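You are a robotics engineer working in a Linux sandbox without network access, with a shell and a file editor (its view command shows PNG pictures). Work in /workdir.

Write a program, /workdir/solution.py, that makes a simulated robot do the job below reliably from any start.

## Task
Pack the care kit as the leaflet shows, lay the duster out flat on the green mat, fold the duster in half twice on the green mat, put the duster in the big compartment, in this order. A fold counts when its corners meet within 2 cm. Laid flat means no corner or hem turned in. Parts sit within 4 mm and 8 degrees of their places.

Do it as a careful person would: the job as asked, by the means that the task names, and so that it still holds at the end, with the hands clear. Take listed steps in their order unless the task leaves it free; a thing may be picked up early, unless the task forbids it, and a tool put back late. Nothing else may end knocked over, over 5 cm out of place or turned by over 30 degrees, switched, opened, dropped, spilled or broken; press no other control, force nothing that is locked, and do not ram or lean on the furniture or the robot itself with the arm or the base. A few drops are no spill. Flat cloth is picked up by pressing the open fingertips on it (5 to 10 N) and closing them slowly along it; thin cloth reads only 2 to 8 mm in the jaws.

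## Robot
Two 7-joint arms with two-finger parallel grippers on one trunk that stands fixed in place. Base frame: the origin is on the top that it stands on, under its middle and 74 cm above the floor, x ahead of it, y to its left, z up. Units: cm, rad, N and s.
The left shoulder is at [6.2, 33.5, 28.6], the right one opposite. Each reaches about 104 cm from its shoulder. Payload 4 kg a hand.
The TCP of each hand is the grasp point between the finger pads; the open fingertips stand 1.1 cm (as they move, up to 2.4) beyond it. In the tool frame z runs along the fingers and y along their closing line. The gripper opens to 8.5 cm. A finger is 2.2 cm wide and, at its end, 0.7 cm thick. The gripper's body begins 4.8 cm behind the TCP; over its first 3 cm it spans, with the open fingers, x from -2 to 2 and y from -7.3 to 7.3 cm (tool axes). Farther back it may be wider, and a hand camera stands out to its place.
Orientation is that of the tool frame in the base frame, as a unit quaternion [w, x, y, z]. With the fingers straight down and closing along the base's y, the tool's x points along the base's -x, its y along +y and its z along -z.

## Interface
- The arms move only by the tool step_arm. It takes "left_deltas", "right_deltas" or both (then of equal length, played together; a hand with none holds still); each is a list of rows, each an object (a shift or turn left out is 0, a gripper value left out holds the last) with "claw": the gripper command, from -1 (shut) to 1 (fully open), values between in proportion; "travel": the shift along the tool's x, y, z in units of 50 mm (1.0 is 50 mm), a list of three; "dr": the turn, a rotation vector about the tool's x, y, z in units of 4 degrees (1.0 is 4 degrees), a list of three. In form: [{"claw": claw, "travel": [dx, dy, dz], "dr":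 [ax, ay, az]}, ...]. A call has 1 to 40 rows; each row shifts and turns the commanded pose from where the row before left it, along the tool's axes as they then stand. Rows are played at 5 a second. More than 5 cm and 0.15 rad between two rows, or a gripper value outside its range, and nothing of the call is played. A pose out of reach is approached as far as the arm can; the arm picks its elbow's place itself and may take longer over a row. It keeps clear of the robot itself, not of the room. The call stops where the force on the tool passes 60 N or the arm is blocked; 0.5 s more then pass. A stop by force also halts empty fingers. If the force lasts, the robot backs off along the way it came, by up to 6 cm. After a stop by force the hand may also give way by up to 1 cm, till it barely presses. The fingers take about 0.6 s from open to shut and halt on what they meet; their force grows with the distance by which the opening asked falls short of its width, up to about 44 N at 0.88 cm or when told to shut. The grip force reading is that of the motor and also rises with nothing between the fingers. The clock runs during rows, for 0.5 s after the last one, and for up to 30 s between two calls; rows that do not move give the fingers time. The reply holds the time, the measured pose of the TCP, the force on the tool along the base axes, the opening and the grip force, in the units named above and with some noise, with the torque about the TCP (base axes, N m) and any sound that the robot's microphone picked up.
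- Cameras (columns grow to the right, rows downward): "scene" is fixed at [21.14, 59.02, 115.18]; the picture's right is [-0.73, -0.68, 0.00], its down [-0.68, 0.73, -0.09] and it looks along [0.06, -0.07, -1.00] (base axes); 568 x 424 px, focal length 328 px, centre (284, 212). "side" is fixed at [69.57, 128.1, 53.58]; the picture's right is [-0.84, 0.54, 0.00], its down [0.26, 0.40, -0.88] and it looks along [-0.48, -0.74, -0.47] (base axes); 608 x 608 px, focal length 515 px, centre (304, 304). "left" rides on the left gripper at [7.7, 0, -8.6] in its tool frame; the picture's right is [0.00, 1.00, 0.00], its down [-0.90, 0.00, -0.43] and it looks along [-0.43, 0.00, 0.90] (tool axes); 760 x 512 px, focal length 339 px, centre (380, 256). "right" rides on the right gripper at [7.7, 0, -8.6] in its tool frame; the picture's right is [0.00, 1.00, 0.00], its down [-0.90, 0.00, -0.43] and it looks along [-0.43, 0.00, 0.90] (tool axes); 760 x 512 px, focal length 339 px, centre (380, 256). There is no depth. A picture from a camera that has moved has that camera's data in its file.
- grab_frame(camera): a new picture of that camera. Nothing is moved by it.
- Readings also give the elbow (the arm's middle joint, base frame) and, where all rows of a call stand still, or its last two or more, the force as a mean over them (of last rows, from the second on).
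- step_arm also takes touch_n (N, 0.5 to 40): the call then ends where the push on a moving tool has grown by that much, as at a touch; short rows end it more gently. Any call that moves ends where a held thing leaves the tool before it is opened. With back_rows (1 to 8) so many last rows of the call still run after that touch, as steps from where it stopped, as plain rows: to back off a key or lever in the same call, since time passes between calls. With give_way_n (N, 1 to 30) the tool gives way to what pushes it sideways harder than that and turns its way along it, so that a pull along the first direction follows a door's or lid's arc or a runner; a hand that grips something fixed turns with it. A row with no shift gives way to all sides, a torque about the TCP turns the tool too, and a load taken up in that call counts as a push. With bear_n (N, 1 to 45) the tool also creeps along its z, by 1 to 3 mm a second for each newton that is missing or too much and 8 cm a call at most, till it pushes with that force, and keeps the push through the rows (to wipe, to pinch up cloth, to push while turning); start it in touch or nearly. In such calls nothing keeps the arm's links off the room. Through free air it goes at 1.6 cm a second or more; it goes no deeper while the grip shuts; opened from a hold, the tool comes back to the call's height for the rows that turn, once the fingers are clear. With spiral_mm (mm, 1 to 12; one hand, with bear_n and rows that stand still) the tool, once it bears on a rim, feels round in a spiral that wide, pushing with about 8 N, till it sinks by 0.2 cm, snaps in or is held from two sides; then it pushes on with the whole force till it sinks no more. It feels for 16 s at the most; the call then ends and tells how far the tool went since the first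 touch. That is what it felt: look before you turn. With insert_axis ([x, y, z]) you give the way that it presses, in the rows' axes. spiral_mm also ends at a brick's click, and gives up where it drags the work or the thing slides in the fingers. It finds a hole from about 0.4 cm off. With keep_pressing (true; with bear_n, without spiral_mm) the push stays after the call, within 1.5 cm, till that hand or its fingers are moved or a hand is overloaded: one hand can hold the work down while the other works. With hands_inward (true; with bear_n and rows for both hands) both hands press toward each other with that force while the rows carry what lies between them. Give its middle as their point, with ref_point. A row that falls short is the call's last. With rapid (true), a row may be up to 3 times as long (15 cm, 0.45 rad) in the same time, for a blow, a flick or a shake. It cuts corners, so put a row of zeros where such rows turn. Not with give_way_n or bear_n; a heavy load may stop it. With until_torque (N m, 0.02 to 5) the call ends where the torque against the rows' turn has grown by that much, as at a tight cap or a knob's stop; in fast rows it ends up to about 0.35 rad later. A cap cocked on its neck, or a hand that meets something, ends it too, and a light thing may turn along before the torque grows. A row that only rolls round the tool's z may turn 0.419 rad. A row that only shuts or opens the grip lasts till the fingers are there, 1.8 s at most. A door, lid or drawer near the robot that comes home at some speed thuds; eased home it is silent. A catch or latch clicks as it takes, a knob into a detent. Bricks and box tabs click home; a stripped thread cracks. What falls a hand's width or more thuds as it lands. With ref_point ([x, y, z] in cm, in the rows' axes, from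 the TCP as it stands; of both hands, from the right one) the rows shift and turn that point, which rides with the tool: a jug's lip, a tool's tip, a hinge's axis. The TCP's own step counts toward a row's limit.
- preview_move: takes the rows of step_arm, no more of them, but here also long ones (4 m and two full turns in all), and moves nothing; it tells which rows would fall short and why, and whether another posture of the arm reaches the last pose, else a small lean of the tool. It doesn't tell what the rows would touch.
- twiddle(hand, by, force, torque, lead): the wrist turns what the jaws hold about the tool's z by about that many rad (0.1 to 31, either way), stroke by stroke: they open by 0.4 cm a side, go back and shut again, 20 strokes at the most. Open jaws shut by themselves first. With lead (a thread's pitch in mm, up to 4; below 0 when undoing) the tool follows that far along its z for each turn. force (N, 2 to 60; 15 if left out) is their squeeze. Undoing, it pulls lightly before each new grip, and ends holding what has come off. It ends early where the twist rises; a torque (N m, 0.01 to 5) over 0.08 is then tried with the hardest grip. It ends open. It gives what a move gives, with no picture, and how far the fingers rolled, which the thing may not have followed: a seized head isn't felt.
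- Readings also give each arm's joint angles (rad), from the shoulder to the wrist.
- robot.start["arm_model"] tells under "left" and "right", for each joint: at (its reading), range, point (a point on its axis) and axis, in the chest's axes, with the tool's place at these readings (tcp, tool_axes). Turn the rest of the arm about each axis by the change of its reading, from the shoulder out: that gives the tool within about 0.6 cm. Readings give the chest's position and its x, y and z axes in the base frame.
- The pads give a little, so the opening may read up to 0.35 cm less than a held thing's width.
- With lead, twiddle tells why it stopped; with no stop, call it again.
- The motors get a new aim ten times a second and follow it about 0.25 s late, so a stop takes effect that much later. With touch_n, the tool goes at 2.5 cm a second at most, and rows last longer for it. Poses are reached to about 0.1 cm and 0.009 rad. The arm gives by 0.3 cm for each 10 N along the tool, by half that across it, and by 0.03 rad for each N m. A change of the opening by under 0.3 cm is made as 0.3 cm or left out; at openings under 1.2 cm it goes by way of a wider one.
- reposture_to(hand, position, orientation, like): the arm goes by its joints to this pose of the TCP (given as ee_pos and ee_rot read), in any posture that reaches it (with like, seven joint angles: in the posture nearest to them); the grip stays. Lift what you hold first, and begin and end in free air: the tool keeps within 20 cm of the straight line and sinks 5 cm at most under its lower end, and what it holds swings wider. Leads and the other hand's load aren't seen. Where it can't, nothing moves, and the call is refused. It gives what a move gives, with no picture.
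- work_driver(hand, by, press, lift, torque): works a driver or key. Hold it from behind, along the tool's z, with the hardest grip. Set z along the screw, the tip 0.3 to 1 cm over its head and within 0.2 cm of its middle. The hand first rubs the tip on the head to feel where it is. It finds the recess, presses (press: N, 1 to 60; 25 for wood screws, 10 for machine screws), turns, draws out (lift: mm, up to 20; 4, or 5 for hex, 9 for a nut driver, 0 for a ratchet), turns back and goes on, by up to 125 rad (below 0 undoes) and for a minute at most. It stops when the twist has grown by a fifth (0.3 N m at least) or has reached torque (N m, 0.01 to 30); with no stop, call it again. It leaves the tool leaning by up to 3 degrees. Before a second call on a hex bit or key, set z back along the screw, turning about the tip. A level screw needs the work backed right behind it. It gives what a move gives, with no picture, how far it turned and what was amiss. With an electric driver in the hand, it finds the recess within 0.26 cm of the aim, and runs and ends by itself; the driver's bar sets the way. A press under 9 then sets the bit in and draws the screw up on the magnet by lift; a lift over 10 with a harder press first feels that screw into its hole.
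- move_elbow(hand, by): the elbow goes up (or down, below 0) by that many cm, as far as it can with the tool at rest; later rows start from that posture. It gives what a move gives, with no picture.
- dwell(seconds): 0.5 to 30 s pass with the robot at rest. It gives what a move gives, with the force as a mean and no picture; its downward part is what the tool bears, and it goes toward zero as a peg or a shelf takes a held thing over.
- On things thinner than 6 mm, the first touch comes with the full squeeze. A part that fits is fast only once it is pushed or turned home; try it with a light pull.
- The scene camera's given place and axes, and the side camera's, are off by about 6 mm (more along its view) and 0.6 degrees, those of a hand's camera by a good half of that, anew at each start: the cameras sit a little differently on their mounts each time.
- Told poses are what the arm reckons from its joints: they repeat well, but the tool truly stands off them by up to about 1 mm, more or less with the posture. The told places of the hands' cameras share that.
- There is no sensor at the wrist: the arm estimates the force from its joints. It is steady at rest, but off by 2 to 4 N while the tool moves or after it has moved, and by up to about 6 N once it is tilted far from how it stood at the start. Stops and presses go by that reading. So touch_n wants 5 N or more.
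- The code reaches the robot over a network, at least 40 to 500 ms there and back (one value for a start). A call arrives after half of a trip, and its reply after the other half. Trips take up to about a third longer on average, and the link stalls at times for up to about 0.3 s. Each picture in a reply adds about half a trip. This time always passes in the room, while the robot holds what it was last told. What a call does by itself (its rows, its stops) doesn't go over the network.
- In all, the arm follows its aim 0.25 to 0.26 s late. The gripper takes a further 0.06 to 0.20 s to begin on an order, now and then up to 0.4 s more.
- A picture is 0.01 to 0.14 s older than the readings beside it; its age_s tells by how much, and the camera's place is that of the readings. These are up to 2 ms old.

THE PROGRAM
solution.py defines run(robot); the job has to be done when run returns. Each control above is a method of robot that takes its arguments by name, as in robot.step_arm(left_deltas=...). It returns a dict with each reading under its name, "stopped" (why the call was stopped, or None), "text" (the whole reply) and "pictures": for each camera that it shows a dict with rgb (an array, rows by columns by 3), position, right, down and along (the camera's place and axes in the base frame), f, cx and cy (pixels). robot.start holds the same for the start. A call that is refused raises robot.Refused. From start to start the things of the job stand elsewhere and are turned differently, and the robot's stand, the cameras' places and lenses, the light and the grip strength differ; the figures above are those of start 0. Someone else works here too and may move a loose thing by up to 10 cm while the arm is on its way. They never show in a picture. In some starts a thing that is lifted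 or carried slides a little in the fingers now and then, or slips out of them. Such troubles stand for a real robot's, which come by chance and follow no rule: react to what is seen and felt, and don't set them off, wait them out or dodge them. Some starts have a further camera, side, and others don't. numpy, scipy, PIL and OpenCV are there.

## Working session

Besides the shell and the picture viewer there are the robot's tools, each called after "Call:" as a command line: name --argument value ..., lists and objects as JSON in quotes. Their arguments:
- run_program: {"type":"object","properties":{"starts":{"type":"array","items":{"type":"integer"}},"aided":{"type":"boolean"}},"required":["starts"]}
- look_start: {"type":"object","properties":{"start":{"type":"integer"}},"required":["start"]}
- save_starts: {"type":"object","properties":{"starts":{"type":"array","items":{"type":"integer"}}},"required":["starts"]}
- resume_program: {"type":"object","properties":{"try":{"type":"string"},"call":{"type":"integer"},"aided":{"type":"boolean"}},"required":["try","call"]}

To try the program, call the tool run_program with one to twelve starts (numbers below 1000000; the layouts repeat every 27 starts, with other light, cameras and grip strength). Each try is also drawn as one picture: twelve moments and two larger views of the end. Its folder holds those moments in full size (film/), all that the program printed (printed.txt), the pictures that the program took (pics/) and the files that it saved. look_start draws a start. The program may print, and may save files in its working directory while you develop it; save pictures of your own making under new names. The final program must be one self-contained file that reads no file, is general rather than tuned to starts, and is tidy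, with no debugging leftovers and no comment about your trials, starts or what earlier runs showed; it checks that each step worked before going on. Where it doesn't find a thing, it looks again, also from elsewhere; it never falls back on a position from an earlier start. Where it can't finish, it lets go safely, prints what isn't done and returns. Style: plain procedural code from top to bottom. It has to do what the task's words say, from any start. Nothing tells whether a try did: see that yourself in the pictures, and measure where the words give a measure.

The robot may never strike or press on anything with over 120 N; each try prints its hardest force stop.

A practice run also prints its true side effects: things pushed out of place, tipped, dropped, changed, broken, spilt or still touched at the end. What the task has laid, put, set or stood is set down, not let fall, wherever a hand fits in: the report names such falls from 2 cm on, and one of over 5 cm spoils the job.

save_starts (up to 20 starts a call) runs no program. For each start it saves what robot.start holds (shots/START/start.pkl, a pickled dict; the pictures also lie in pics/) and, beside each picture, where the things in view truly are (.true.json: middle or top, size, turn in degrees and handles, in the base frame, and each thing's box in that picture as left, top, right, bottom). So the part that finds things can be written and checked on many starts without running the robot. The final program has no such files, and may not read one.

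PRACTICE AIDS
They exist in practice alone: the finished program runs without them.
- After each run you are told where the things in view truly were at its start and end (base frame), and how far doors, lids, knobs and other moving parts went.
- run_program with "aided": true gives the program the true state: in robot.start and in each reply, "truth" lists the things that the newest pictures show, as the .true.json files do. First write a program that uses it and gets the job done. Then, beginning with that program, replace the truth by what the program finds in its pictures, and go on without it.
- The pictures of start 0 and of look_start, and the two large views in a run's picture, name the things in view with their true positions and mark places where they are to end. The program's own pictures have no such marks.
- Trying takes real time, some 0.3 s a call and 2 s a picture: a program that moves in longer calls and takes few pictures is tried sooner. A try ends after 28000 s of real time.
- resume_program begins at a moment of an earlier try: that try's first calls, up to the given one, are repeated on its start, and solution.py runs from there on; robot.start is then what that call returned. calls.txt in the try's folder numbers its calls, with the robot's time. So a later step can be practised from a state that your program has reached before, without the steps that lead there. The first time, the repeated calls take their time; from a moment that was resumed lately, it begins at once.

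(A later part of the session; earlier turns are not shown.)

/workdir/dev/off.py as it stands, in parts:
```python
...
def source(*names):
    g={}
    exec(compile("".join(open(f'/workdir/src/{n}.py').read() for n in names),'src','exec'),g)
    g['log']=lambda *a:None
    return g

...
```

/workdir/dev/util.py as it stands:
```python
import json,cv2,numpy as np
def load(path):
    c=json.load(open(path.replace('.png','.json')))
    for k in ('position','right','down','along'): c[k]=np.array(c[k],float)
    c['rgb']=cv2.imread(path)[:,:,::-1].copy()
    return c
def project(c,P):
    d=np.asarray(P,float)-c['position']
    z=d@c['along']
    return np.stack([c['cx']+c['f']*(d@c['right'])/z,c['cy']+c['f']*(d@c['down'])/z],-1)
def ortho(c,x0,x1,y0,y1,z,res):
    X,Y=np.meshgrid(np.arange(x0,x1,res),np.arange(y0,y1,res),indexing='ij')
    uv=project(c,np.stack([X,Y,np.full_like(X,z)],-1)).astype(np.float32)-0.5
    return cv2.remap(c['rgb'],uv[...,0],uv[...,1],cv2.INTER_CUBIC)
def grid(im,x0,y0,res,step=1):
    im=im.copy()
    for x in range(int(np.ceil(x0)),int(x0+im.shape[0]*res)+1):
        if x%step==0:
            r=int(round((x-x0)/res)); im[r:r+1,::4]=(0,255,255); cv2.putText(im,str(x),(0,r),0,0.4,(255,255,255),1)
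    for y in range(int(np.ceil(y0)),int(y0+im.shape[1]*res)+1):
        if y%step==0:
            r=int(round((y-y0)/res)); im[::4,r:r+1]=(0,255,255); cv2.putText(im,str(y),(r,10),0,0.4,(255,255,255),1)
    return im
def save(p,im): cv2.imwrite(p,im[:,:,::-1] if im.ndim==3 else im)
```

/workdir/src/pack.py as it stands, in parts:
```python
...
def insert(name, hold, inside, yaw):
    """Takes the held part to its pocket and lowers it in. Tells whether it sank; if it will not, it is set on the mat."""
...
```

View /tmp/a.png

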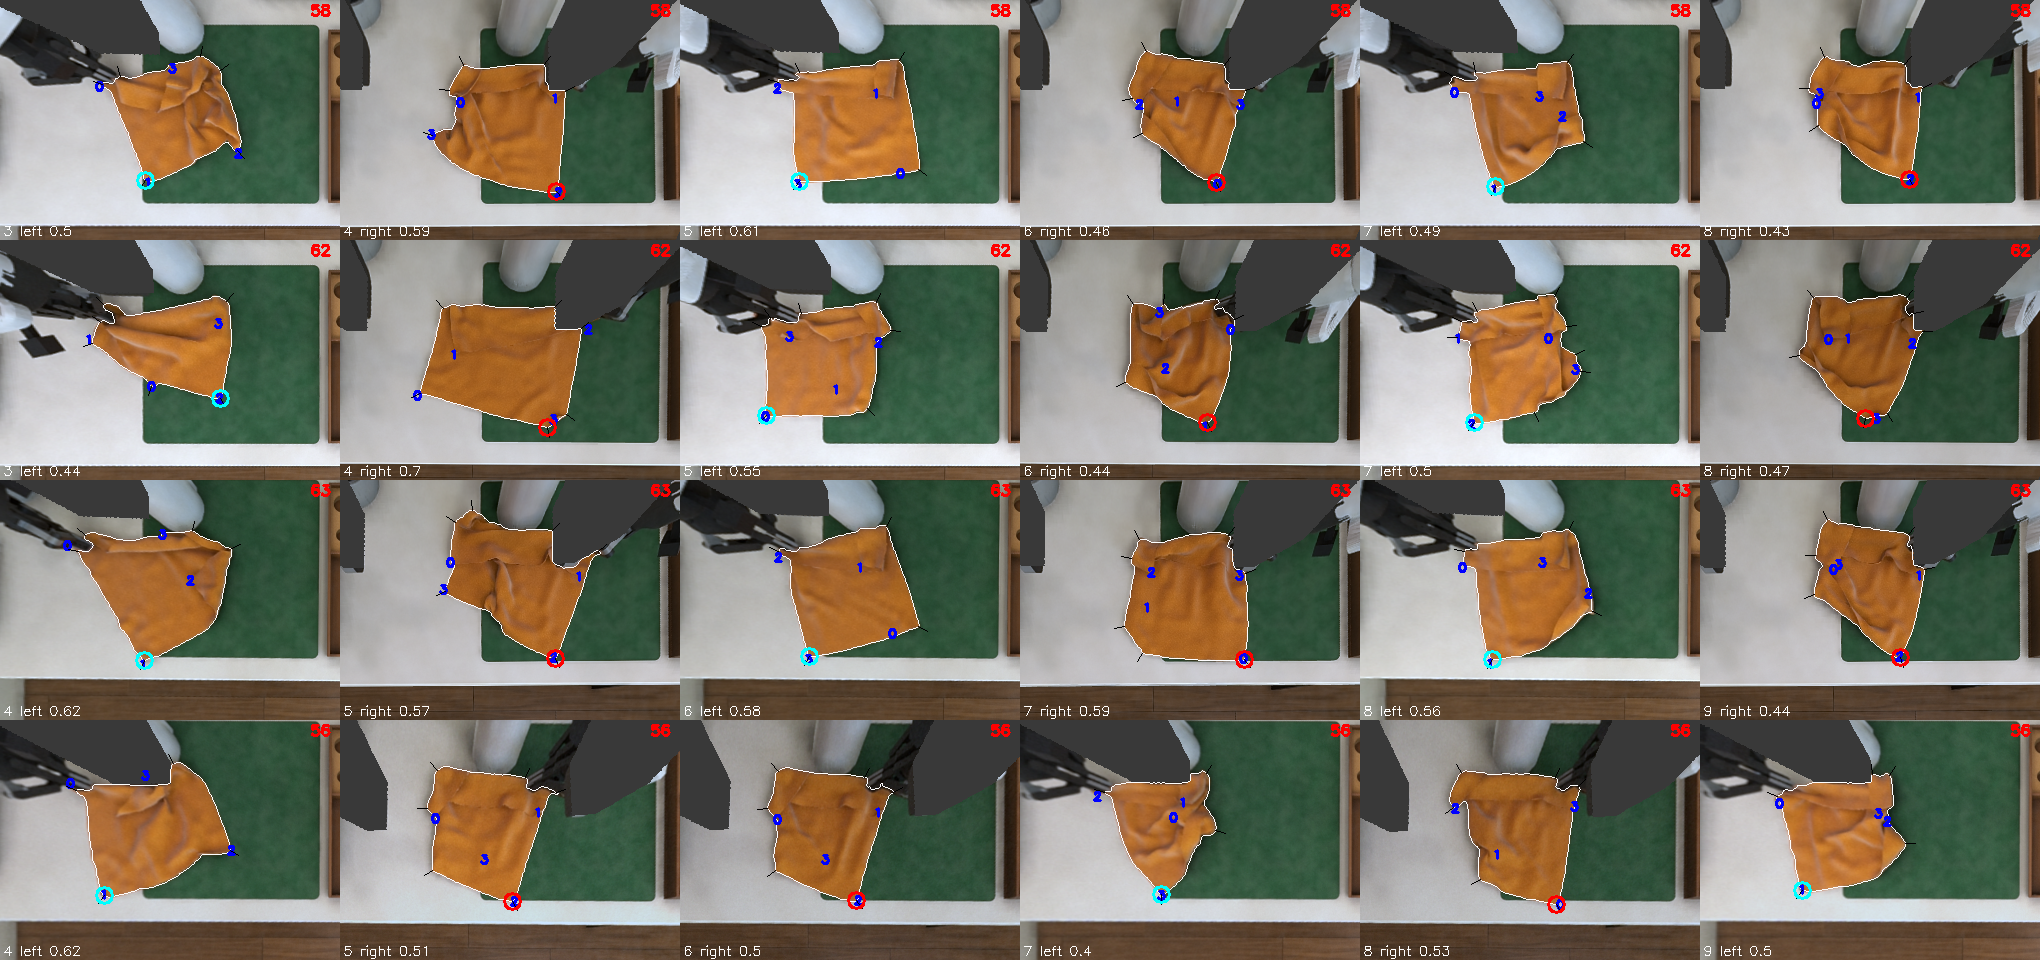

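```bash
cd /workdir; grep -h "SHORT" runs/052_start60/log.txt | grep -v "changed by as much" | cut -c1-400 | sed -n '1,2p;13,14p'; grep -h "SHORT" runs/052_start5[69]/log.txt | grep -v "changed by as much" | cut -c1-330
cat > dev/t16.py <<'EOF'
"""features of tip pairs on the far side vs truth"""
import sys; sys.path.insert(0,'/workdir/dev')
import off,glob,pickle,numpy as np,itertools
G=off.source('head','motion','see','kit','pack','cloth')
def states(d):
    with open(d+'/states.pkl','rb') as f:
        while True:
            try: yield pickle.load(f)
            except EOFError: return
for d in sorted(sum([glob.glob(f'/workdir/runs/{r}_*') for r in sys.argv[1:]],[])):
    for s in states(d):
        ring=s['ring']
        if ring is None or s['truth']['lies_open']>0.9: continue
        C=np.array(s['truth']['own_corners'])
        for a,b in itertools.permutations(G['tips_on'](ring),2):
            line=b['at']-a['at']; L=np.linalg.norm(line); arc=(b['k']-a['k'])%len(ring)*.25
            if 19<L<32 and line[1]/L>0.7 and 24.5<arc<34 and max(a['angle'],b['angle'])<2.1:
                dd=[np.linalg.norm(C[:,:2]-t['at'],axis=1) for t in (a,b)]; ok=max(x.min() for x in dd)<1.8 and (dd[0].argmin()-dd[1].argmin())%2==1
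                print('OK ' if ok else '-- ',d[-11:],s['n'],'open %.2f L%.1f arc%.1f dir%4.0f bow%.1f ang %.2f %.2f'%(s['truth']['lies_open'],L,arc,np.degrees(np.arctan2(-line[0],line[1])),G['bow'](ring,a,b),a['angle'],b['angle']),'d %.1f %.1f'%(dd[0].min(),dd[1].min()),'area %.2f'%(G['area'](ring)/888))
EOF
python3 dev/t16.py 051 052 | sort -s -k1,1 | awk '!s[$2 $5 $6]++' | cut -c1-110
```

```text
[80 t190 r971] SHORT {right: [[38.45 19.69 34.90 -3.14 -0.20 0.21] [16.70 18.77 15.44 -1.74 0.36 0.39] [2.02 0.54 0.64 1.95 0.08 0.32 -0.19]]} stopped in row 5 (left hand): the arm was blocked (arm near the other arm); the commanded pose is now the measured one right hand out of reach, approached as far as the arm can: row 4 (row 4: the arm would meet the other arm; short by 0.5 cm and 0.017 rad) 
[83 t195 r995] SHORT {right: [[19.36 24.23 12.16 1.03 0.60 0.84] [16.75 19.44 14.76 -1.34 0.53 0.52] [1.91 0.56 0.32 2.06 1.45 0.40 -1.22]]} None right hand out of reach, approached as far as the arm can: row 5 (row 5: the arm would meet the other arm; short by 0.2 cm and 0.087 rad) | stops so far: 1
[106 t259 r1276] SHORT {right: [[32.11 -17.88 21.99 -1.57 -0.05 -0.05] [17.88 14.40 32.65 0.76 0.56 1.07] [2.83 0.61 1.74 2.49 0.44 -0.56 1.87]]} stopped in row 3 (right hand): the arm was blocked (forearm on something outside); the commanded pose is now the measured one the right forearm leant on something, up to 59 N | hardest press of base, trunk or arm so far: 70 N | stops so far: 6 | stopped 
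[157 t400 r1790] SHORT {right: [[38.62 19.70 34.86 -3.14 -0.27 0.21] [25.00 18.62 22.28 -2.93 0.26 0.60] [1.39 0.32 0.19 2.00 -0.10 0.17 -0.92]]} None right hand out of reach, approached as far as the arm can: row 6 (row 6: the arm would meet the other arm; short by 1.9 cm and 0.052 rad) | hardest press of base, trunk or arm so far: 70 N | stops so far: 6
[72 t186 r803] SHORT {right: [[30.93 33.65 5.05 -0.29 0.00 0.00] [31.01 33.16 4.31 -0.29 0.00 -0.01] [1.19 1.27 -0.10 0.49 0.11 1.40 1.62]]} stopped in row 3 (right hand): the held thing left the tool; the commanded pose is now the measured one stopped in row 3 (right hand): the held thing left the tool; the commanded pose is no
[45 t101 r332] SHORT {right: [[29.76 26.40 5.05 -3.18 0.00 0.00] [29.79 26.41 4.60 -3.18 0.00 0.00] [1.36 1.05 0.41 1.04 -0.39 1.12 -1.01]]} stopped in row 3 (right hand): the held thing left the tool; the commanded pose is now the measured one stopped in row 3 (right hand): the held thing left the tool; the commanded pose is no
[81 t201 r843] SHORT {left: [[16.58 41.32 4.08 -3.29 -0.52 0.08] [16.80 41.41 4.06 -3.28 -0.52 0.08] [0.06 0.67 0.39 2.46 -0.02 0.53 0.48]], right: [[15.93 20.98 3.93 -4.00 -0.05 0.06] [16.00 20.64 3.93 -4.00 -0.04 0.05] [1.25 0.84 -0.18 1.52 0.12 0.75 -2.31]]} stopped in row 26 (left hand): the held thing left the tool; the com
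--  051_start55 2 open 0.36 L26.2 arc33.5 dir  35 bow8.6 ang 2.00 1.62 d 0.4 8.8 area 0.34
--  051_start55 3 open 0.34 L25.5 arc26.0 dir  -8 bow1.5 ang 1.52 1.62 d 0.6 2.0 area 0.33
--  051_start55 5 open 0.30 L23.2 arc27.5 dir  -0 bow1.6 ang 1.58 1.57 d 1.4 5.3 area 0.29
--  051_start55 6 open 0.33 L28.2 arc31.2 dir   8 bow1.5 ang 0.97 1.85 d 0.2 0.5 area 0.31
--  051_start55 7 open 0.33 L28.5 arc30.8 dir  15 bow1.6 ang 0.84 1.95 d 0.9 0.2 area 0.30
--  051_start55 8 open 0.33 L28.4 arc30.5 dir  15 bow1.9 ang 0.86 1.80 d 1.0 0.7 area 0.31
--  051_start55 11 open 0.34 L22.9 arc26.5 dir -44 bow5.2 ang 1.87 1.32 d 5.8 0.2 area 0.32
--  051_start55 12 open 0.30 L22.2 arc30.5 dir   5 bow5.4 ang 1.39 0.86 d 1.1 1.5 area 0.29
--  051_start56 2 open 0.26 L22.9 arc33.0 dir  -4 bow8.2 ang 1.79 1.84 d 0.2 10.5 area 0.25
--  051_start56 2 open 0.26 L21.1 arc32.2 dir  38 bow8.7 ang 1.77 1.87 d 8.8 9.0 area 0.25
--  051_start56 4 open 0.36 L24.7 arc28.5 dir   4 bow3.0 ang 1.62 0.82 d 0.3 8.2 area 0.33
--  051_start56 9 open 0.32 L26.2 arc28.2 dir  22 bow2.9 ang 2.02 0.62 d 6.9 0.8 area 0.29
--  051_start57 3 open 0.23 L19.4 arc30.5 dir -31 bow10.3 ang 1.47 1.98 d 0.8 7.7 area 0.20
--  051_start57 5 open 0.44 L25.8 arc27.8 dir  35 bow4.0 ang 2.00 1.25 d 8.8 4.1 area 0.41
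--  051_start58 4 open 0.36 L22.4 arc28.2 dir -20 bow7.0 ang 1.73 2.09 d 0.5 8.5 area 0.34
--  051_start58 5 open 0.36 L23.4 arc27.8 dir -19 bow6.0 ang 1.69 1.88 d 0.5 8.4 area 0.33
--  051_start58 8 open 0.42 L23.2 arc24.8 dir  30 bow2.3 ang 1.82 1.48 d 4.9 0.7 area 0.39
--  051_start58 11 open 0.37 L28.9 arc29.8 dir -12 bow1.4 ang 1.63 1.76 d 0.5 1.2 area 0.34
--  051_start58 12 open 0.49 L29.0 arc32.0 dir  -1 bow1.1 ang 1.17 1.07 d 2.1 2.0 area 0.40
--  051_start59 2 open 0.41 L26.8 arc31.5 dir  -5 bow5.8 ang 1.29 1.60 d 1.5 10.9 area 0.37
--  051_start59 2 open 0.41 L24.0 arc24.8 dir   8 bow0.8 ang 1.89 1.60 d 6.3 10.9 area 0.37
--  051_start60 3 open 0.31 L22.3 arc32.2 dir  22 bow9.9 ang 1.73 1.96 d 0.6 11.5 area 0.28
--  051_start60 4 open 0.30 L21.6 arc30.5 dir  44 bow8.2 ang 0.19 1.57 d 0.5 7.8 area 0.26
--  051_start60 5 open 0.34 L27.9 arc33.8 dir -26 bow5.2 ang 1.43 1.35 d 0.9 6.1 area 0.31
--  051_start61 5 open 0.34 L21.0 arc28.5 dir  10 bow5.6 ang 2.05 1.65 d 3.8 8.5 area 0.32
--  051_start61 6 open 0.39 L25.7 arc31.0 dir  31 bow6.2 ang 1.91 1.94 d 7.3 2.9 area 0.36
--  051_start61 10 open 0.38 L28.7 arc32.0 dir  16 bow4.4 ang 1.59 1.91 d 0.5 7.4 area 0.35
--  051_start62 3 open 0.26 L24.0 arc30.0 dir   4 bow5.7 ang 2.03 1.67 d 4.3 6.1 area 0.23
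--  051_start62 3 open 0.26 L20.4 arc28.2 dir  36 bow7.0 ang 1.65 2.09 d 9.8 6.2 area 0.23
--  051_start62 6 open 0.38 L26.4 arc33.2 dir  20 bow6.8 ang 1.66 1.69 d 4.5 1.6 area 0.35
--  051_start62 7 open 0.38 L30.1 arc33.0 dir   6 bow4.2 ang 1.37 1.53 d 3.4 2.6 area 0.35
--  051_start62 9 open 0.38 L26.9 arc29.8 dir  42 bow5.1 ang 1.56 1.63 d 0.4 3.3 area 0.37
--  051_start62 11 open 0.22 L26.1 arc30.0 dir -22 bow2.6 ang 1.10 1.58 d 0.4 7.4 area 0.19
--  052_start55 5 open 0.32 L22.6 arc25.2 dir  10 bow4.6 ang 1.56 1.06 d 0.2 7.1 area 0.34
--  052_start55 8 open 0.52 L28.7 arc29.0 dir  -3 bow0.3 ang 1.53 1.52 d 14.2 13.9 area 0.49
--  052_start55 9 open 0.31 L19.6 arc27.0 dir -39 bow8.7 ang 1.90 1.88 d 1.7 16.5 area 0.28
--  052_start55 9 open 0.31 L24.3 arc30.5 dir  33 bow8.7 ang 1.56 1.07 d 11.3 2.8 area 0.28
--  052_start55 10 open 0.33 L27.1 arc30.5 dir  13 bow5.1 ang 1.98 1.21 d 1.9 4.7 area 0.33
--  052_start56 2 open 0.42 L23.9 arc26.5 dir  21 bow4.8 ang 1.55 1.90 d 0.2 7.6 area 0.41
--  052_start56 3 open 0.32 L23.2 arc27.8 dir  20 bow5.9 ang 1.60 1.32 d 0.3 7.4 area 0.32
--  052_start58 2 open 0.25 L23.9 arc26.5 dir  19 bow4.1 ang 1.46 0.09 d 1.1 8.0 area 0.25
--  052_start59 5 open 0.41 L26.4 arc27.5 dir -28 bow0.9 ang 0.55 1.73 d 3.2 0.3 area 0.41
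--  052_start60 2 open 0.29 L26.1 arc29.8 dir   4 bow5.7 ang 1.90 1.76 d 0.3 3.7 area 0.29
--  052_start60 3 open 0.30 L26.5 arc28.8 dir -16 bow2.9 ang 1.07 1.77 d 1.6 0.1 area 0.28
--  052_start60 10 open 0.51 L23.8 arc26.0 dir  10 bow2.9 ang 1.53 1.17 d 7.0 0.8 area 0.51
--  052_start60 13 open 0.73 L23.2 arc28.2 dir -36 bow5.7 ang 1.81 1.42 d 6.0 7.2 area 0.50
--  052_start61 2 open 0.23 L22.0 arc31.2 dir   5 bow6.6 ang 1.98 1.72 d 0.7 7.5 area 0.23
--  052_start61 2 open 0.23 L19.3 arc31.0 dir  32 bow7.9 ang 1.63 2.04 d 0.8 5.1 area 0.23
--  052_start61 3 open 0.42 L24.2 arc25.5 dir -17 bow2.1 ang 2.01 1.57 d 0.4 0.2 area 0.41
--  052_start61 7 open 0.27 L20.5 arc29.2 dir  24 bow3.9 ang 1.75 0.85 d 6.4 6.7 area 0.25
--  052_start61 11 open 0.34 L25.6 arc28.2 dir  13 bow3.1 ang 2.08 1.65 d 6.8 7.2 area 0.37
--  052_start61 11 open 0.34 L25.9 arc32.0 dir  21 bow4.5 ang 2.08 1.26 d 6.8 8.4 area 0.37
--  052_start61 12 open 0.38 L24.2 arc29.0 dir -36 bow3.3 ang 0.23 1.63 d 2.9 0.4 area 0.38
--  052_start61 12 open 0.38 L20.3 arc29.0 dir  18 bow5.6 ang 1.59 2.09 d 5.7 0.2 area 0.38
--  052_start62 2 open 0.29 L28.0 arc32.8 dir  27 bow5.4 ang 1.09 1.70 d 1.0 6.2 area 0.28
--  052_start63 2 open 0.41 L28.5 arc30.8 dir  21 bow4.0 ang 1.70 1.00 d 1.3 10.0 area 0.42
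--  052_start63 3 open 0.43 L28.4 arc30.8 dir  22 bow3.9 ang 1.87 0.92 d 1.2 10.1 area 0.43
--  052_start63 11 open 0.31 L21.1 arc25.5 dir  19 bow3.9 ang 1.37 1.54 d 1.3 7.0 area 0.33
OK  051_start55 4 open 0.30 L25.3 arc27.5 dir  15 bow3.3 ang 1.43 1.64 d 0.1 0.1 area 0.29
OK  051_start56 6 open 0.78 L28.0 arc28.2 dir  15 bow0.9 ang 1.72 1.56 d 0.6 0.2 area 0.76
OK  051_start56 11 open 0.40 L28.0 arc28.5 dir -27 bow0.8 ang 1.49 1.53 d 0.5 0.0 area 0.39
OK  051_start57 6 open 0.52 L25.2 arc26.8 dir  31 bow2.3 ang 1.56 1.23 d 0.5 0.3 area 0.52
OK  051_start57 7 open 0.76 L28.5 arc29.0 dir   4 bow0.8 ang 1.62 1.50 d 0.6 0.2 area 0.75
OK  051_start58 10 open 0.47 L26.6 arc27.5 dir -43 bow2.4 ang 1.63 1.38 d 0.4 0.2 area 0.46
OK  051_start59 3 open 0.37 L23.9 arc26.5 dir  17 bow2.4 ang 1.62 1.16 d 0.1 0.4 area 0.36
OK  051_start59 4 open 0.36 L26.7 arc27.5 dir  16 bow1.1 ang 1.62 0.86 d 0.2 0.4 area 0.34
OK  051_start59 5 open 0.46 L25.7 arc26.2 dir  34 bow1.1 ang 1.52 1.68 d 0.5 0.4 area 0.46
OK  051_start59 6 open 0.46 L25.6 arc26.0 dir  36 bow0.8 ang 1.34 1.69 d 0.4 0.2 area 0.46
OK  051_start59 7 open 0.52 L24.7 arc25.8 dir -45 bow2.3 ang 0.82 1.62 d 0.3 0.3 area 0.49
OK  051_start59 7 open 0.52 L26.5 arc27.0 dir  34 bow0.7 ang 1.62 1.54 d 0.3 1.0 area 0.49
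OK  051_start59 8 open 0.52 L26.6 arc27.0 dir  34 bow0.8 ang 1.61 1.55 d 0.3 0.9 area 0.49
OK  051_start59 9 open 0.52 L26.7 arc27.2 dir  34 bow0.7 ang 1.63 1.51 d 0.3 0.8 area 0.49
OK  051_start59 11 open 0.52 L26.8 arc27.2 dir  35 bow0.7 ang 1.60 1.50 d 0.3 0.8 area 0.49
OK  051_start59 13 open 0.52 L26.9 arc27.5 dir  34 bow0.7 ang 1.66 1.51 d 0.3 0.8 area 0.49
OK  051_start60 6 open 0.51 L23.6 arc27.5 dir -37 bow3.9 ang 0.87 1.66 d 1.1 0.3 area 0.48
OK  051_start60 7 open 0.54 L27.2 arc28.5 dir -17 bow3.6 ang 1.80 1.57 d 0.7 0.2 area 0.54
OK  051_start60 8 open 0.35 L25.1 arc27.8 dir  15 bow4.4 ang 1.75 1.54 d 0.5 1.0 area 0.34
OK  051_start60 12 open 0.53 L28.4 arc28.8 dir -12 bow1.1 ang 1.50 1.60 d 0.5 0.2 area 0.51
OK  051_start61 13 open 0.73 L28.9 arc29.5 dir  -1 bow1.7 ang 1.59 1.60 d 0.8 0.2 area 0.71
OK  052_start55 6 open 0.55 L27.5 arc27.8 dir -15 bow0.5 ang 1.63 1.71 d 0.6 0.7 area 0.54
OK  052_start56 4 open 0.62 L26.8 arc28.0 dir  20 bow1.7 ang 1.64 1.38 d 0.1 0.2 area 0.58
OK  052_start58 4 open 0.59 L27.2 arc29.0 dir -24 bow3.7 ang 1.30 1.55 d 0.5 0.4 area 0.57
OK  052_start58 12 open 0.48 L30.5 arc32.5 dir -36 bow3.1 ang 0.21 1.60 d 1.3 0.2 area 0.46
OK  052_start59 8 open 0.37 L23.9 arc25.8 dir -39 bow2.9 ang 0.73 1.51 d 1.2 0.4 area 0.33
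OK  052_start59 9 open 0.66 L25.7 arc26.0 dir  12 bow0.3 ang 1.47 1.57 d 0.5 0.1 area 0.66
OK  052_start59 10 open 0.68 L27.1 arc27.5 dir  10 bow0.7 ang 1.46 1.59 d 0.7 0.1 area 0.67
OK  052_start60 11 open 0.63 L28.3 arc28.8 dir  44 bow0.6 ang 1.56 1.49 d 0.3 0.2 area 0.62
OK  052_start60 12 open 0.64 L28.9 arc29.5 dir  43 bow1.2 ang 1.59 1.48 d 0.3 0.3 area 0.63
OK  052_start60 14 open 0.73 L29.3 arc29.5 dir -20 bow0.7 ang 1.56 1.03 d 0.1 0.4 area 0.59
OK  052_start61 9 open 0.40 L25.7 arc27.0 dir -43 bow1.6 ang 1.67 1.47 d 1.2 0.9 area 0.39
OK  052_start62 3 open 0.44 L27.8 arc29.0 dir -23 bow3.2 ang 1.80 1.54 d 1.1 0.2 area 0.43
OK  052_start62 7 open 0.50 L23.6 arc25.8 dir  25 bow3.4 ang 1.58 2.00 d 0.6 1.1 area 0.49
OK  052_start63 5 open 0.57 L25.7 arc26.8 dir -31 bow1.2 ang 1.65 1.53 d 0.6 0.4 area 0.57
OK  052_start63 12 open 0.74 L28.8 arc29.2 dir  -8 bow0.9 ang 1.54 1.69 d 0.6 0.8 area 0.73
```

```bash
cd /workdir; ls; ls src dev; wc -l src/*; cat dev/build.sh
```

```text
dev
layouts.txt
pics
runs
shots
solution.py
src
start0
dev:
bench.py
build.sh
cloth_old.py
cloth_v2.py
cloth_v3.py
col.py
common.py
e1.py
e10.py
e11.py
e12.py
e13.py
e14.py
e15.py
e16.py
e17.py
e18.py
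e19.py
e2.py
e20.py
e21.py
e22.py
e23.py
e3.py
e4.py
e5.py
e6.py
e7.py
e8.py
e9.py
fit_parts.py
fit_tray.py
flaps.py
flats.py
last.sh
mock.py
mont.py
motion_old.py
off.py
packsum.py
pin.py
sum.py
t1.py
t10.py
t11.py
t12.py
t13.py
t14.py
t15.py
t16.py
t2.py
t3.py
t4.py
t5.py
t6.py
t7.py
t8.py
t9.py
top.py
util.py
v14.py
v17.py
vm.py

src:
cloth.py
head.py
kin.py
kit.py
motion.py
move0.py
pack.py
see.py
  538 src/cloth.py
   18 src/head.py
   48 src/kin.py
  210 src/kit.py
  269 src/motion.py
   35 src/move0.py
  299 src/pack.py
  119 src/see.py
 1536 total
#!/bin/bash
# usage: build.sh experiment.py
cd /workdir; cat src/head.py src/motion.py src/see.py src/kit.py src/pack.py src/cloth.py dev/common.py "$@" > solution.py; python3 -c "import solution"
```

```bash
cd /workdir; cat src/head.py src/motion.py
```

```text
import contextlib
import functools
import itertools

import cv2
import numpy as np
from scipy import ndimage, optimize
from scipy.spatial import distance
from scipy.spatial.transform import Rotation

HANDS = ("left", "right")
S = {}


class Unfinished(Exception):
    """A step that could not be done."""



# ---------------------------------------------------------------- poses and moves
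# A pose is [x, y, z, yaw, lean_x, lean_y]: the fingers point down, tipped toward the lean by its length in rad.
# At yaw 0 the hand camera looks toward +x and the fingers close along y.

UPPER_ARM, FOREARM, WRIST, TIP = 42.1, 31.4, 31.0, 2.35
HAND_SPOTS = np.array([[0, 0, -WRIST], [0, 0, -23], [0, 0, -16], [0, 0, -9], [0, 4, -6], [0, -4, -6], [7.7, 0, -8.6], [0, 0, 0]])
OFF_COLUMN = np.array([17, 15, 13.5, 10.5, 9.3, 9.3, 10.5, 7.5])
RADII = np.array([6.5, 6, 5.5, 4.8, 3, 3, 4, 2] + [6.5] * 6)


def rot(v):
    return Rotation.from_rotvec(np.asarray(v, float)).as_matrix()


def rotvec(R):
    return Rotation.from_matrix(R).as_rotvec()


def unit(v):
    v = np.asarray(v, float)
    return v / (np.linalg.norm(v) + 1e-12)


def heading(angle):
    return np.array([np.cos(angle), np.sin(angle)])


def bearing(v):
    return np.arctan2(v[1], v[0])


def wrap(angle, period=2 * np.pi):
    return (angle + period / 2) % period - period / 2


def pose(xy, z, yaw, lean=(0, 0)):
    return np.array([xy[0], xy[1], z, yaw, lean[0], lean[1]], float)


def raised(p, dz):
    return p + [0, 0, dz, 0, 0, 0]


def shifted(p, xy):
    return p + [xy[0], xy[1], 0, 0, 0, 0]


def axes(p):
    return rot([p[5], -p[4], 0]) @ rot([0, 0, p[3]]) @ np.diag([-1.0, 1.0, -1.0])


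def place_of(numbers):
    """The place for a shift and a rotation vector, six numbers in all."""
    place = np.eye(4)
    place[:3, :3], place[:3, 3] = rot(numbers[3:]), numbers[:3]
    return place


def flat_place(xy, z, yaw):
    return place_of([xy[0], xy[1], z, 0, 0, yaw])


def carried(place, points):
    return np.asarray(points, float) @ place[:3, :3].T + place[:3, 3]


def fingertips(gap):
    """How far the fingertips stand beyond the TCP at this opening."""
    return np.sqrt(5.7 ** 2 - (gap / 2 - 0.6) ** 2) - 3.3


def tips_of(p):
    return p[:3] + TIP * axes(p)[:, 2]


def tool_place(p):
    place = np.eye(4)
    place[:3, :3], place[:3, 3] = axes(p), p[:3]
    return place


def pose_of(xyz, R, yaw_near):
    lean = unit(R[:2, 2]) * np.arctan2(np.linalg.norm(R[:2, 2]), -R[2, 2])
    yaw = bearing(-(rot([-lean[1], lean[0], 0]) @ R)[:, 0])
    return pose(xyz, xyz[2], yaw_near + wrap(yaw - yaw_near), lean)


def measured(hand):
    """The pose that the arm reports, with the yaw unwound to match its last joint."""
    reply = S["reply"]
    xyz = np.array(reply[hand + "_ee_pos"])
    R = Rotation.from_quat(np.roll(reply[hand + "_ee_rot"], -1)).as_matrix()
    joint = reply[hand + "_joint angles"][6] * (-1 if hand == "left" else 1)
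    return pose_of(xyz, R, bearing(xyz - WRIST * R[:, 2] - S["shoulder"][hand]) - np.pi + joint)


def opening(hand):
    return S["reply"][hand + "_opening"]


def force(hand):
    return np.array(S["reply"][hand + "_contact_force"])


def rows_along(poses, gaps=None):
    """step_arm rows that lead through the poses, one row for each after the first."""
    rows = []
    for i in range(1, len(poses)):
        R = axes(poses[i - 1])
        row = {"travel": (R.T @ (poses[i][:3] - poses[i - 1][:3]) / 5).tolist(),
               "dr": (rotvec(R.T @ axes(poses[i])) / np.radians(4)).tolist()}
        if gaps is not None:
            row["claw"] = float(np.clip(gaps[i - 1] / 4.25 - 1, -1, 1))
        rows.append(row)
    return rows


def move(paths, step=4.0, gap=None, **options):
    """Plays straight legs through each hand's waypoints, the hands in step. Tells whether no stop came."""
    paths = {h: np.vstack([S["aim"][h], p]) for h, p in paths.items()}
    dense = {h: [p[0]] for h, p in paths.items()}
    for leg in range(1, len(next(iter(paths.values())))):
        count = max(1, int(np.ceil(row_count(np.array([p[leg] - p[leg - 1] for p in paths.values()]), step).max() - 1e-6)))
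        while max(np.linalg.norm(rotvec(axes(a).T @ axes(b))) for p in paths.values()
                  for a, b in itertools.pairwise(np.linspace(p[leg - 1], p[leg], count + 1))) > 0.148:
            count += 1
        for h, p in paths.items():
            dense[h] += list(np.linspace(p[leg - 1], p[leg], count + 1)[1:])
    total = len(next(iter(dense.values()))) - 1
    gaps = None if gap is None else np.interp(np.linspace(0, 1, total), np.linspace(0, 1, np.size(gap)), np.ravel(gap))
    rows = {h: rows_along(d, gaps) for h, d in dense.items()}
    for first in range(0, total, 40):
        S["reply"] = S["robot"].step_arm(**{h + "_deltas": r[first:first + 40] for h, r in rows.items()}, **options)
        short = False
        for h in paths:
            S["aim"][h] = dense[h][min(first + 40, total)]
            off = measured(h) - S["aim"][h]
            short |= np.linalg.norm(off[:3]) > 1.2 or np.abs(off[3:]).max() > 0.08
        log("move", {h: (S["aim"][h], measured(h) - S["aim"][h], force(h), opening(h), S["reply"][h + "_joint angles"], S["reply"][h + "_elbow"]) for h in paths}, S["reply"]["stopped"])  # DEV
        trace({h: (dense[h][first:first + 41], S["reply"][h + "_joint angles"]) for h in paths})  # DEV
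        if S["reply"]["stopped"] or short:
            log("SHORT", {h: (S["aim"][h], measured(h), S["reply"][h + "_joint angles"]) for h in paths}, S["reply"]["stopped"], remarks())  # DEV
            for h in paths:
                S["aim"][h] = measured(h)
            return False
    return True


def grip(hands, gap):
    S["reply"] = S["robot"].step_arm(**{h + "_deltas": [{"claw": float(np.clip(gap / 4.25 - 1, -1, 1))}] for h in hands})


def other(hand):
    return HANDS[hand == "left"]


def placed(poses, spots):
    """Where the spots of the tool lie at each of the poses."""
    zero = np.zeros(len(poses))
    R = (Rotation.from_rotvec(np.c_[poses[:, 5], -poses[:, 4], zero]) * Rotation.from_rotvec(np.c_[zero, zero, poses[:, 3]])).as_matrix()
    return poses[:, None, :3] + (np.asarray(spots) * [-1, 1, -1]) @ R.transpose(0, 2, 1)


def skeleton(hand, poses):
    """Points along the arm at each pose, with the elbow up: the wrist comes first and the elbow last."""
    spots, top = placed(poses, HAND_SPOTS), S["shoulder"][hand]
    wrist = spots[:, 0]
    reach = np.linalg.norm(wrist - top, axis=1, keepdims=True)
    out = (wrist - top) / reach
    up = ([0, 0, 1] - out * out[:, 2:]) / np.sqrt(1.0001 - out[:, 2:] ** 2)
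    along = np.clip((UPPER_ARM ** 2 - FOREARM ** 2 + reach ** 2) / (2 * reach), 0, UPPER_ARM)
    elbow = top + along * out + np.sqrt(UPPER_ARM ** 2 - along ** 2) * up
    links = [end + (elbow - end) * share for end, share in ((top, 0.25), (top, 0.5), (top, 0.75), (wrist, 0.33), (wrist, 0.67), (top, 1))]
    return np.concatenate([spots, np.stack(links, 1)], 1)


def strain(hand, poses, beside):
    """For each pose, by how many cm it misses being easy: in reach, off the joints' ends, the left column and the other arm."""
    arm, top = skeleton(hand, poses), S["shoulder"][hand]
    wrist = arm[:, 0] - top
    reach = np.linalg.norm(wrist, axis=1)
    forward = np.sum((arm[:, -1] - top)[:, :2] * heading(bearing(wrist.T)).T, axis=1)
    turn = np.abs(poses[:, 3] - bearing(wrist.T) + np.pi)
    spots = arm[:, :len(HAND_SPOTS)]
    bend = np.sum((arm[:, -1] - spots[:, 0]) * (spots[:, -1] - spots[:, 0]), axis=1) / FOREARM
    column = (OFF_COLUMN - np.linalg.norm(spots[..., :2] - S["shoulder"]["left"][:2], axis=2)) * (spots[..., 2] < 42)
    apart = distance.cdist(arm.reshape(-1, 3), skeleton(other(hand), beside[None])[0]).reshape(len(poses), len(RADII), -1)
    overlap = (RADII + RADII[:, None] - apart).max((1, 2))
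    return np.maximum(0, [26.5 - reach, reach - 71.5, 6 - forward, 30 * (turn - 2.75), bend - 11, column.max(1), overlap]).sum(0)


def eased(hand, p, beside):
    """The pose, leaned about the fingertips as little as is needed to make it easy."""
    if strain(hand, p[None], beside)[0] == 0:
        return p
    best = p
    for size in (1.1, 0.25, 0.06):
        poses = np.tile(best, (121, 1))
        poses[:, 4:] += np.mgrid[-1:1:11j, -1:1:11j].reshape(2, -1).T * size
        poses[:, :3] += tips_of(p) - placed(poses, [(0, 0, TIP)])[:, 0]
        best = poses[np.argmin(strain(hand, poses, beside) + 4 * np.sum((poses[:, 4:] - p[4:]) ** 2, axis=1))]
    return best


def both_eased(poses):
    """The poses of one hand or of both, eased with the other hand where it will be."""
    now = dict(S["aim"], **poses)
    for hand in sorted(poses, reverse=True) * len(poses):
        now[hand] = eased(hand, poses[hand], now[other(hand)])
    return {hand: now[hand] for hand in poses}


def glide(paths, step=4.0, **options):
    """Like move, but the hands lean on the way wherever they have to."""
    out = {h: [S["aim"][h]] for h in paths}
    full = {h: [S["aim"][h]] + list(p) for h, p in paths.items()}
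    for leg in range(1, len(next(iter(full.values())))):
        spans = np.array([p[leg] - p[leg - 1] for p in full.values()])
        shares = np.linspace(0, 1, 1 + int(np.ceil(row_count(spans, 2.5).max() / 2 + 1e-6)))[1:]
        marks = [both_eased({h: p[leg - 1] + t * (p[leg] - p[leg - 1]) for h, p in full.items()}) for t in shares]
        marks = {h: np.array([out[h][-1]] + [m[h] for m in marks]) for h in paths}
        cost = np.r_[0, np.cumsum(np.max([row_count(np.diff(m, axis=0), step) for m in marks.values()], axis=0) + 1e-9)]
        at = np.linspace(0, cost[-1], int(np.ceil(cost[-1])) + 1)[1:]
        for h, m in marks.items():
            out[h] += list(np.column_stack([np.interp(at, cost, m[:, k]) for k in range(6)]))
    return move({h: p[1:] for h, p in out.items()}, step=4.9, **options)


def row_count(spans, step):
    return np.maximum(np.linalg.norm(spans[:, :3], axis=1) / step, np.linalg.norm(spans[:, 3:], axis=1) / 0.135)


def joint_signs(hand):
    return np.array([1, 1, -1, 1, -1, 1, -1]) * np.where(np.arange(7) % 2, 1, 1 if hand == "right" else -1)


def chain(angles):
    """The turn made by joints that roll and bend in turn."""
    return functools.reduce(np.matmul, [rot((0, q, 0) if k % 2 else (0, 0, q)) for k, q in enumerate(angles)])


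def raise_elbows():
    """Brings an elbow that has swung aside back over its arm. The hand has to be in free air."""
    for hand in HANDS:
        now, joints = measured(hand), S["reply"][hand + "_joint angles"]
        wrist, elbow = skeleton(hand, now[None])[0, [0, -1]] - S["shoulder"][hand]
        if np.linalg.norm(elbow + S["shoulder"][hand] - S["reply"][hand + "_elbow"]) > 7 and now[2] > 9:
            out, signs = unit(wrist[:2]), joint_signs(hand)
            like = [bearing(out), np.arctan2(elbow[:2] @ out, elbow[2]), 0, np.arccos(unit(elbow) @ unit(wrist - elbow))]
            roll, bend, spin = Rotation.from_matrix(chain(like).T @ chain(signs * joints)).as_euler("ZYZ")
            if abs(roll) > np.pi / 2:
                roll, bend, spin = wrap(roll + np.pi), -bend, wrap(spin + np.pi)
            before = joints, S["reply"]["clock"], signs * (like + [roll, bend, spin])  # DEV
            with contextlib.suppress(S["robot"].Refused):
                S["reply"] = S["robot"].reposture_to(hand=hand, position=S["reply"][hand + "_ee_pos"], orientation=S["reply"][hand + "_ee_rot"],
                                                     like=(signs * (like + [roll, bend, spin])).tolist())
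            S["aim"][hand] = measured(hand)
            log("elbow", hand, before, S["reply"][hand + "_joint angles"], elbow + S["shoulder"][hand] - S["reply"][hand + "_elbow"], remarks())  # DEV


def begin(robot):
    S.update(robot=robot, reply=robot.start, mount={}, white={}, shoulder={})
    for hand in HANDS:
        joints = np.add(robot.start["arm_model"][hand]["point"], robot.start["chest position"])
        S["shoulder"][hand] = np.r_[joints[0, :2], joints[1, 2]]
    S["aim"] = {hand: measured(hand) for hand in HANDS}
```

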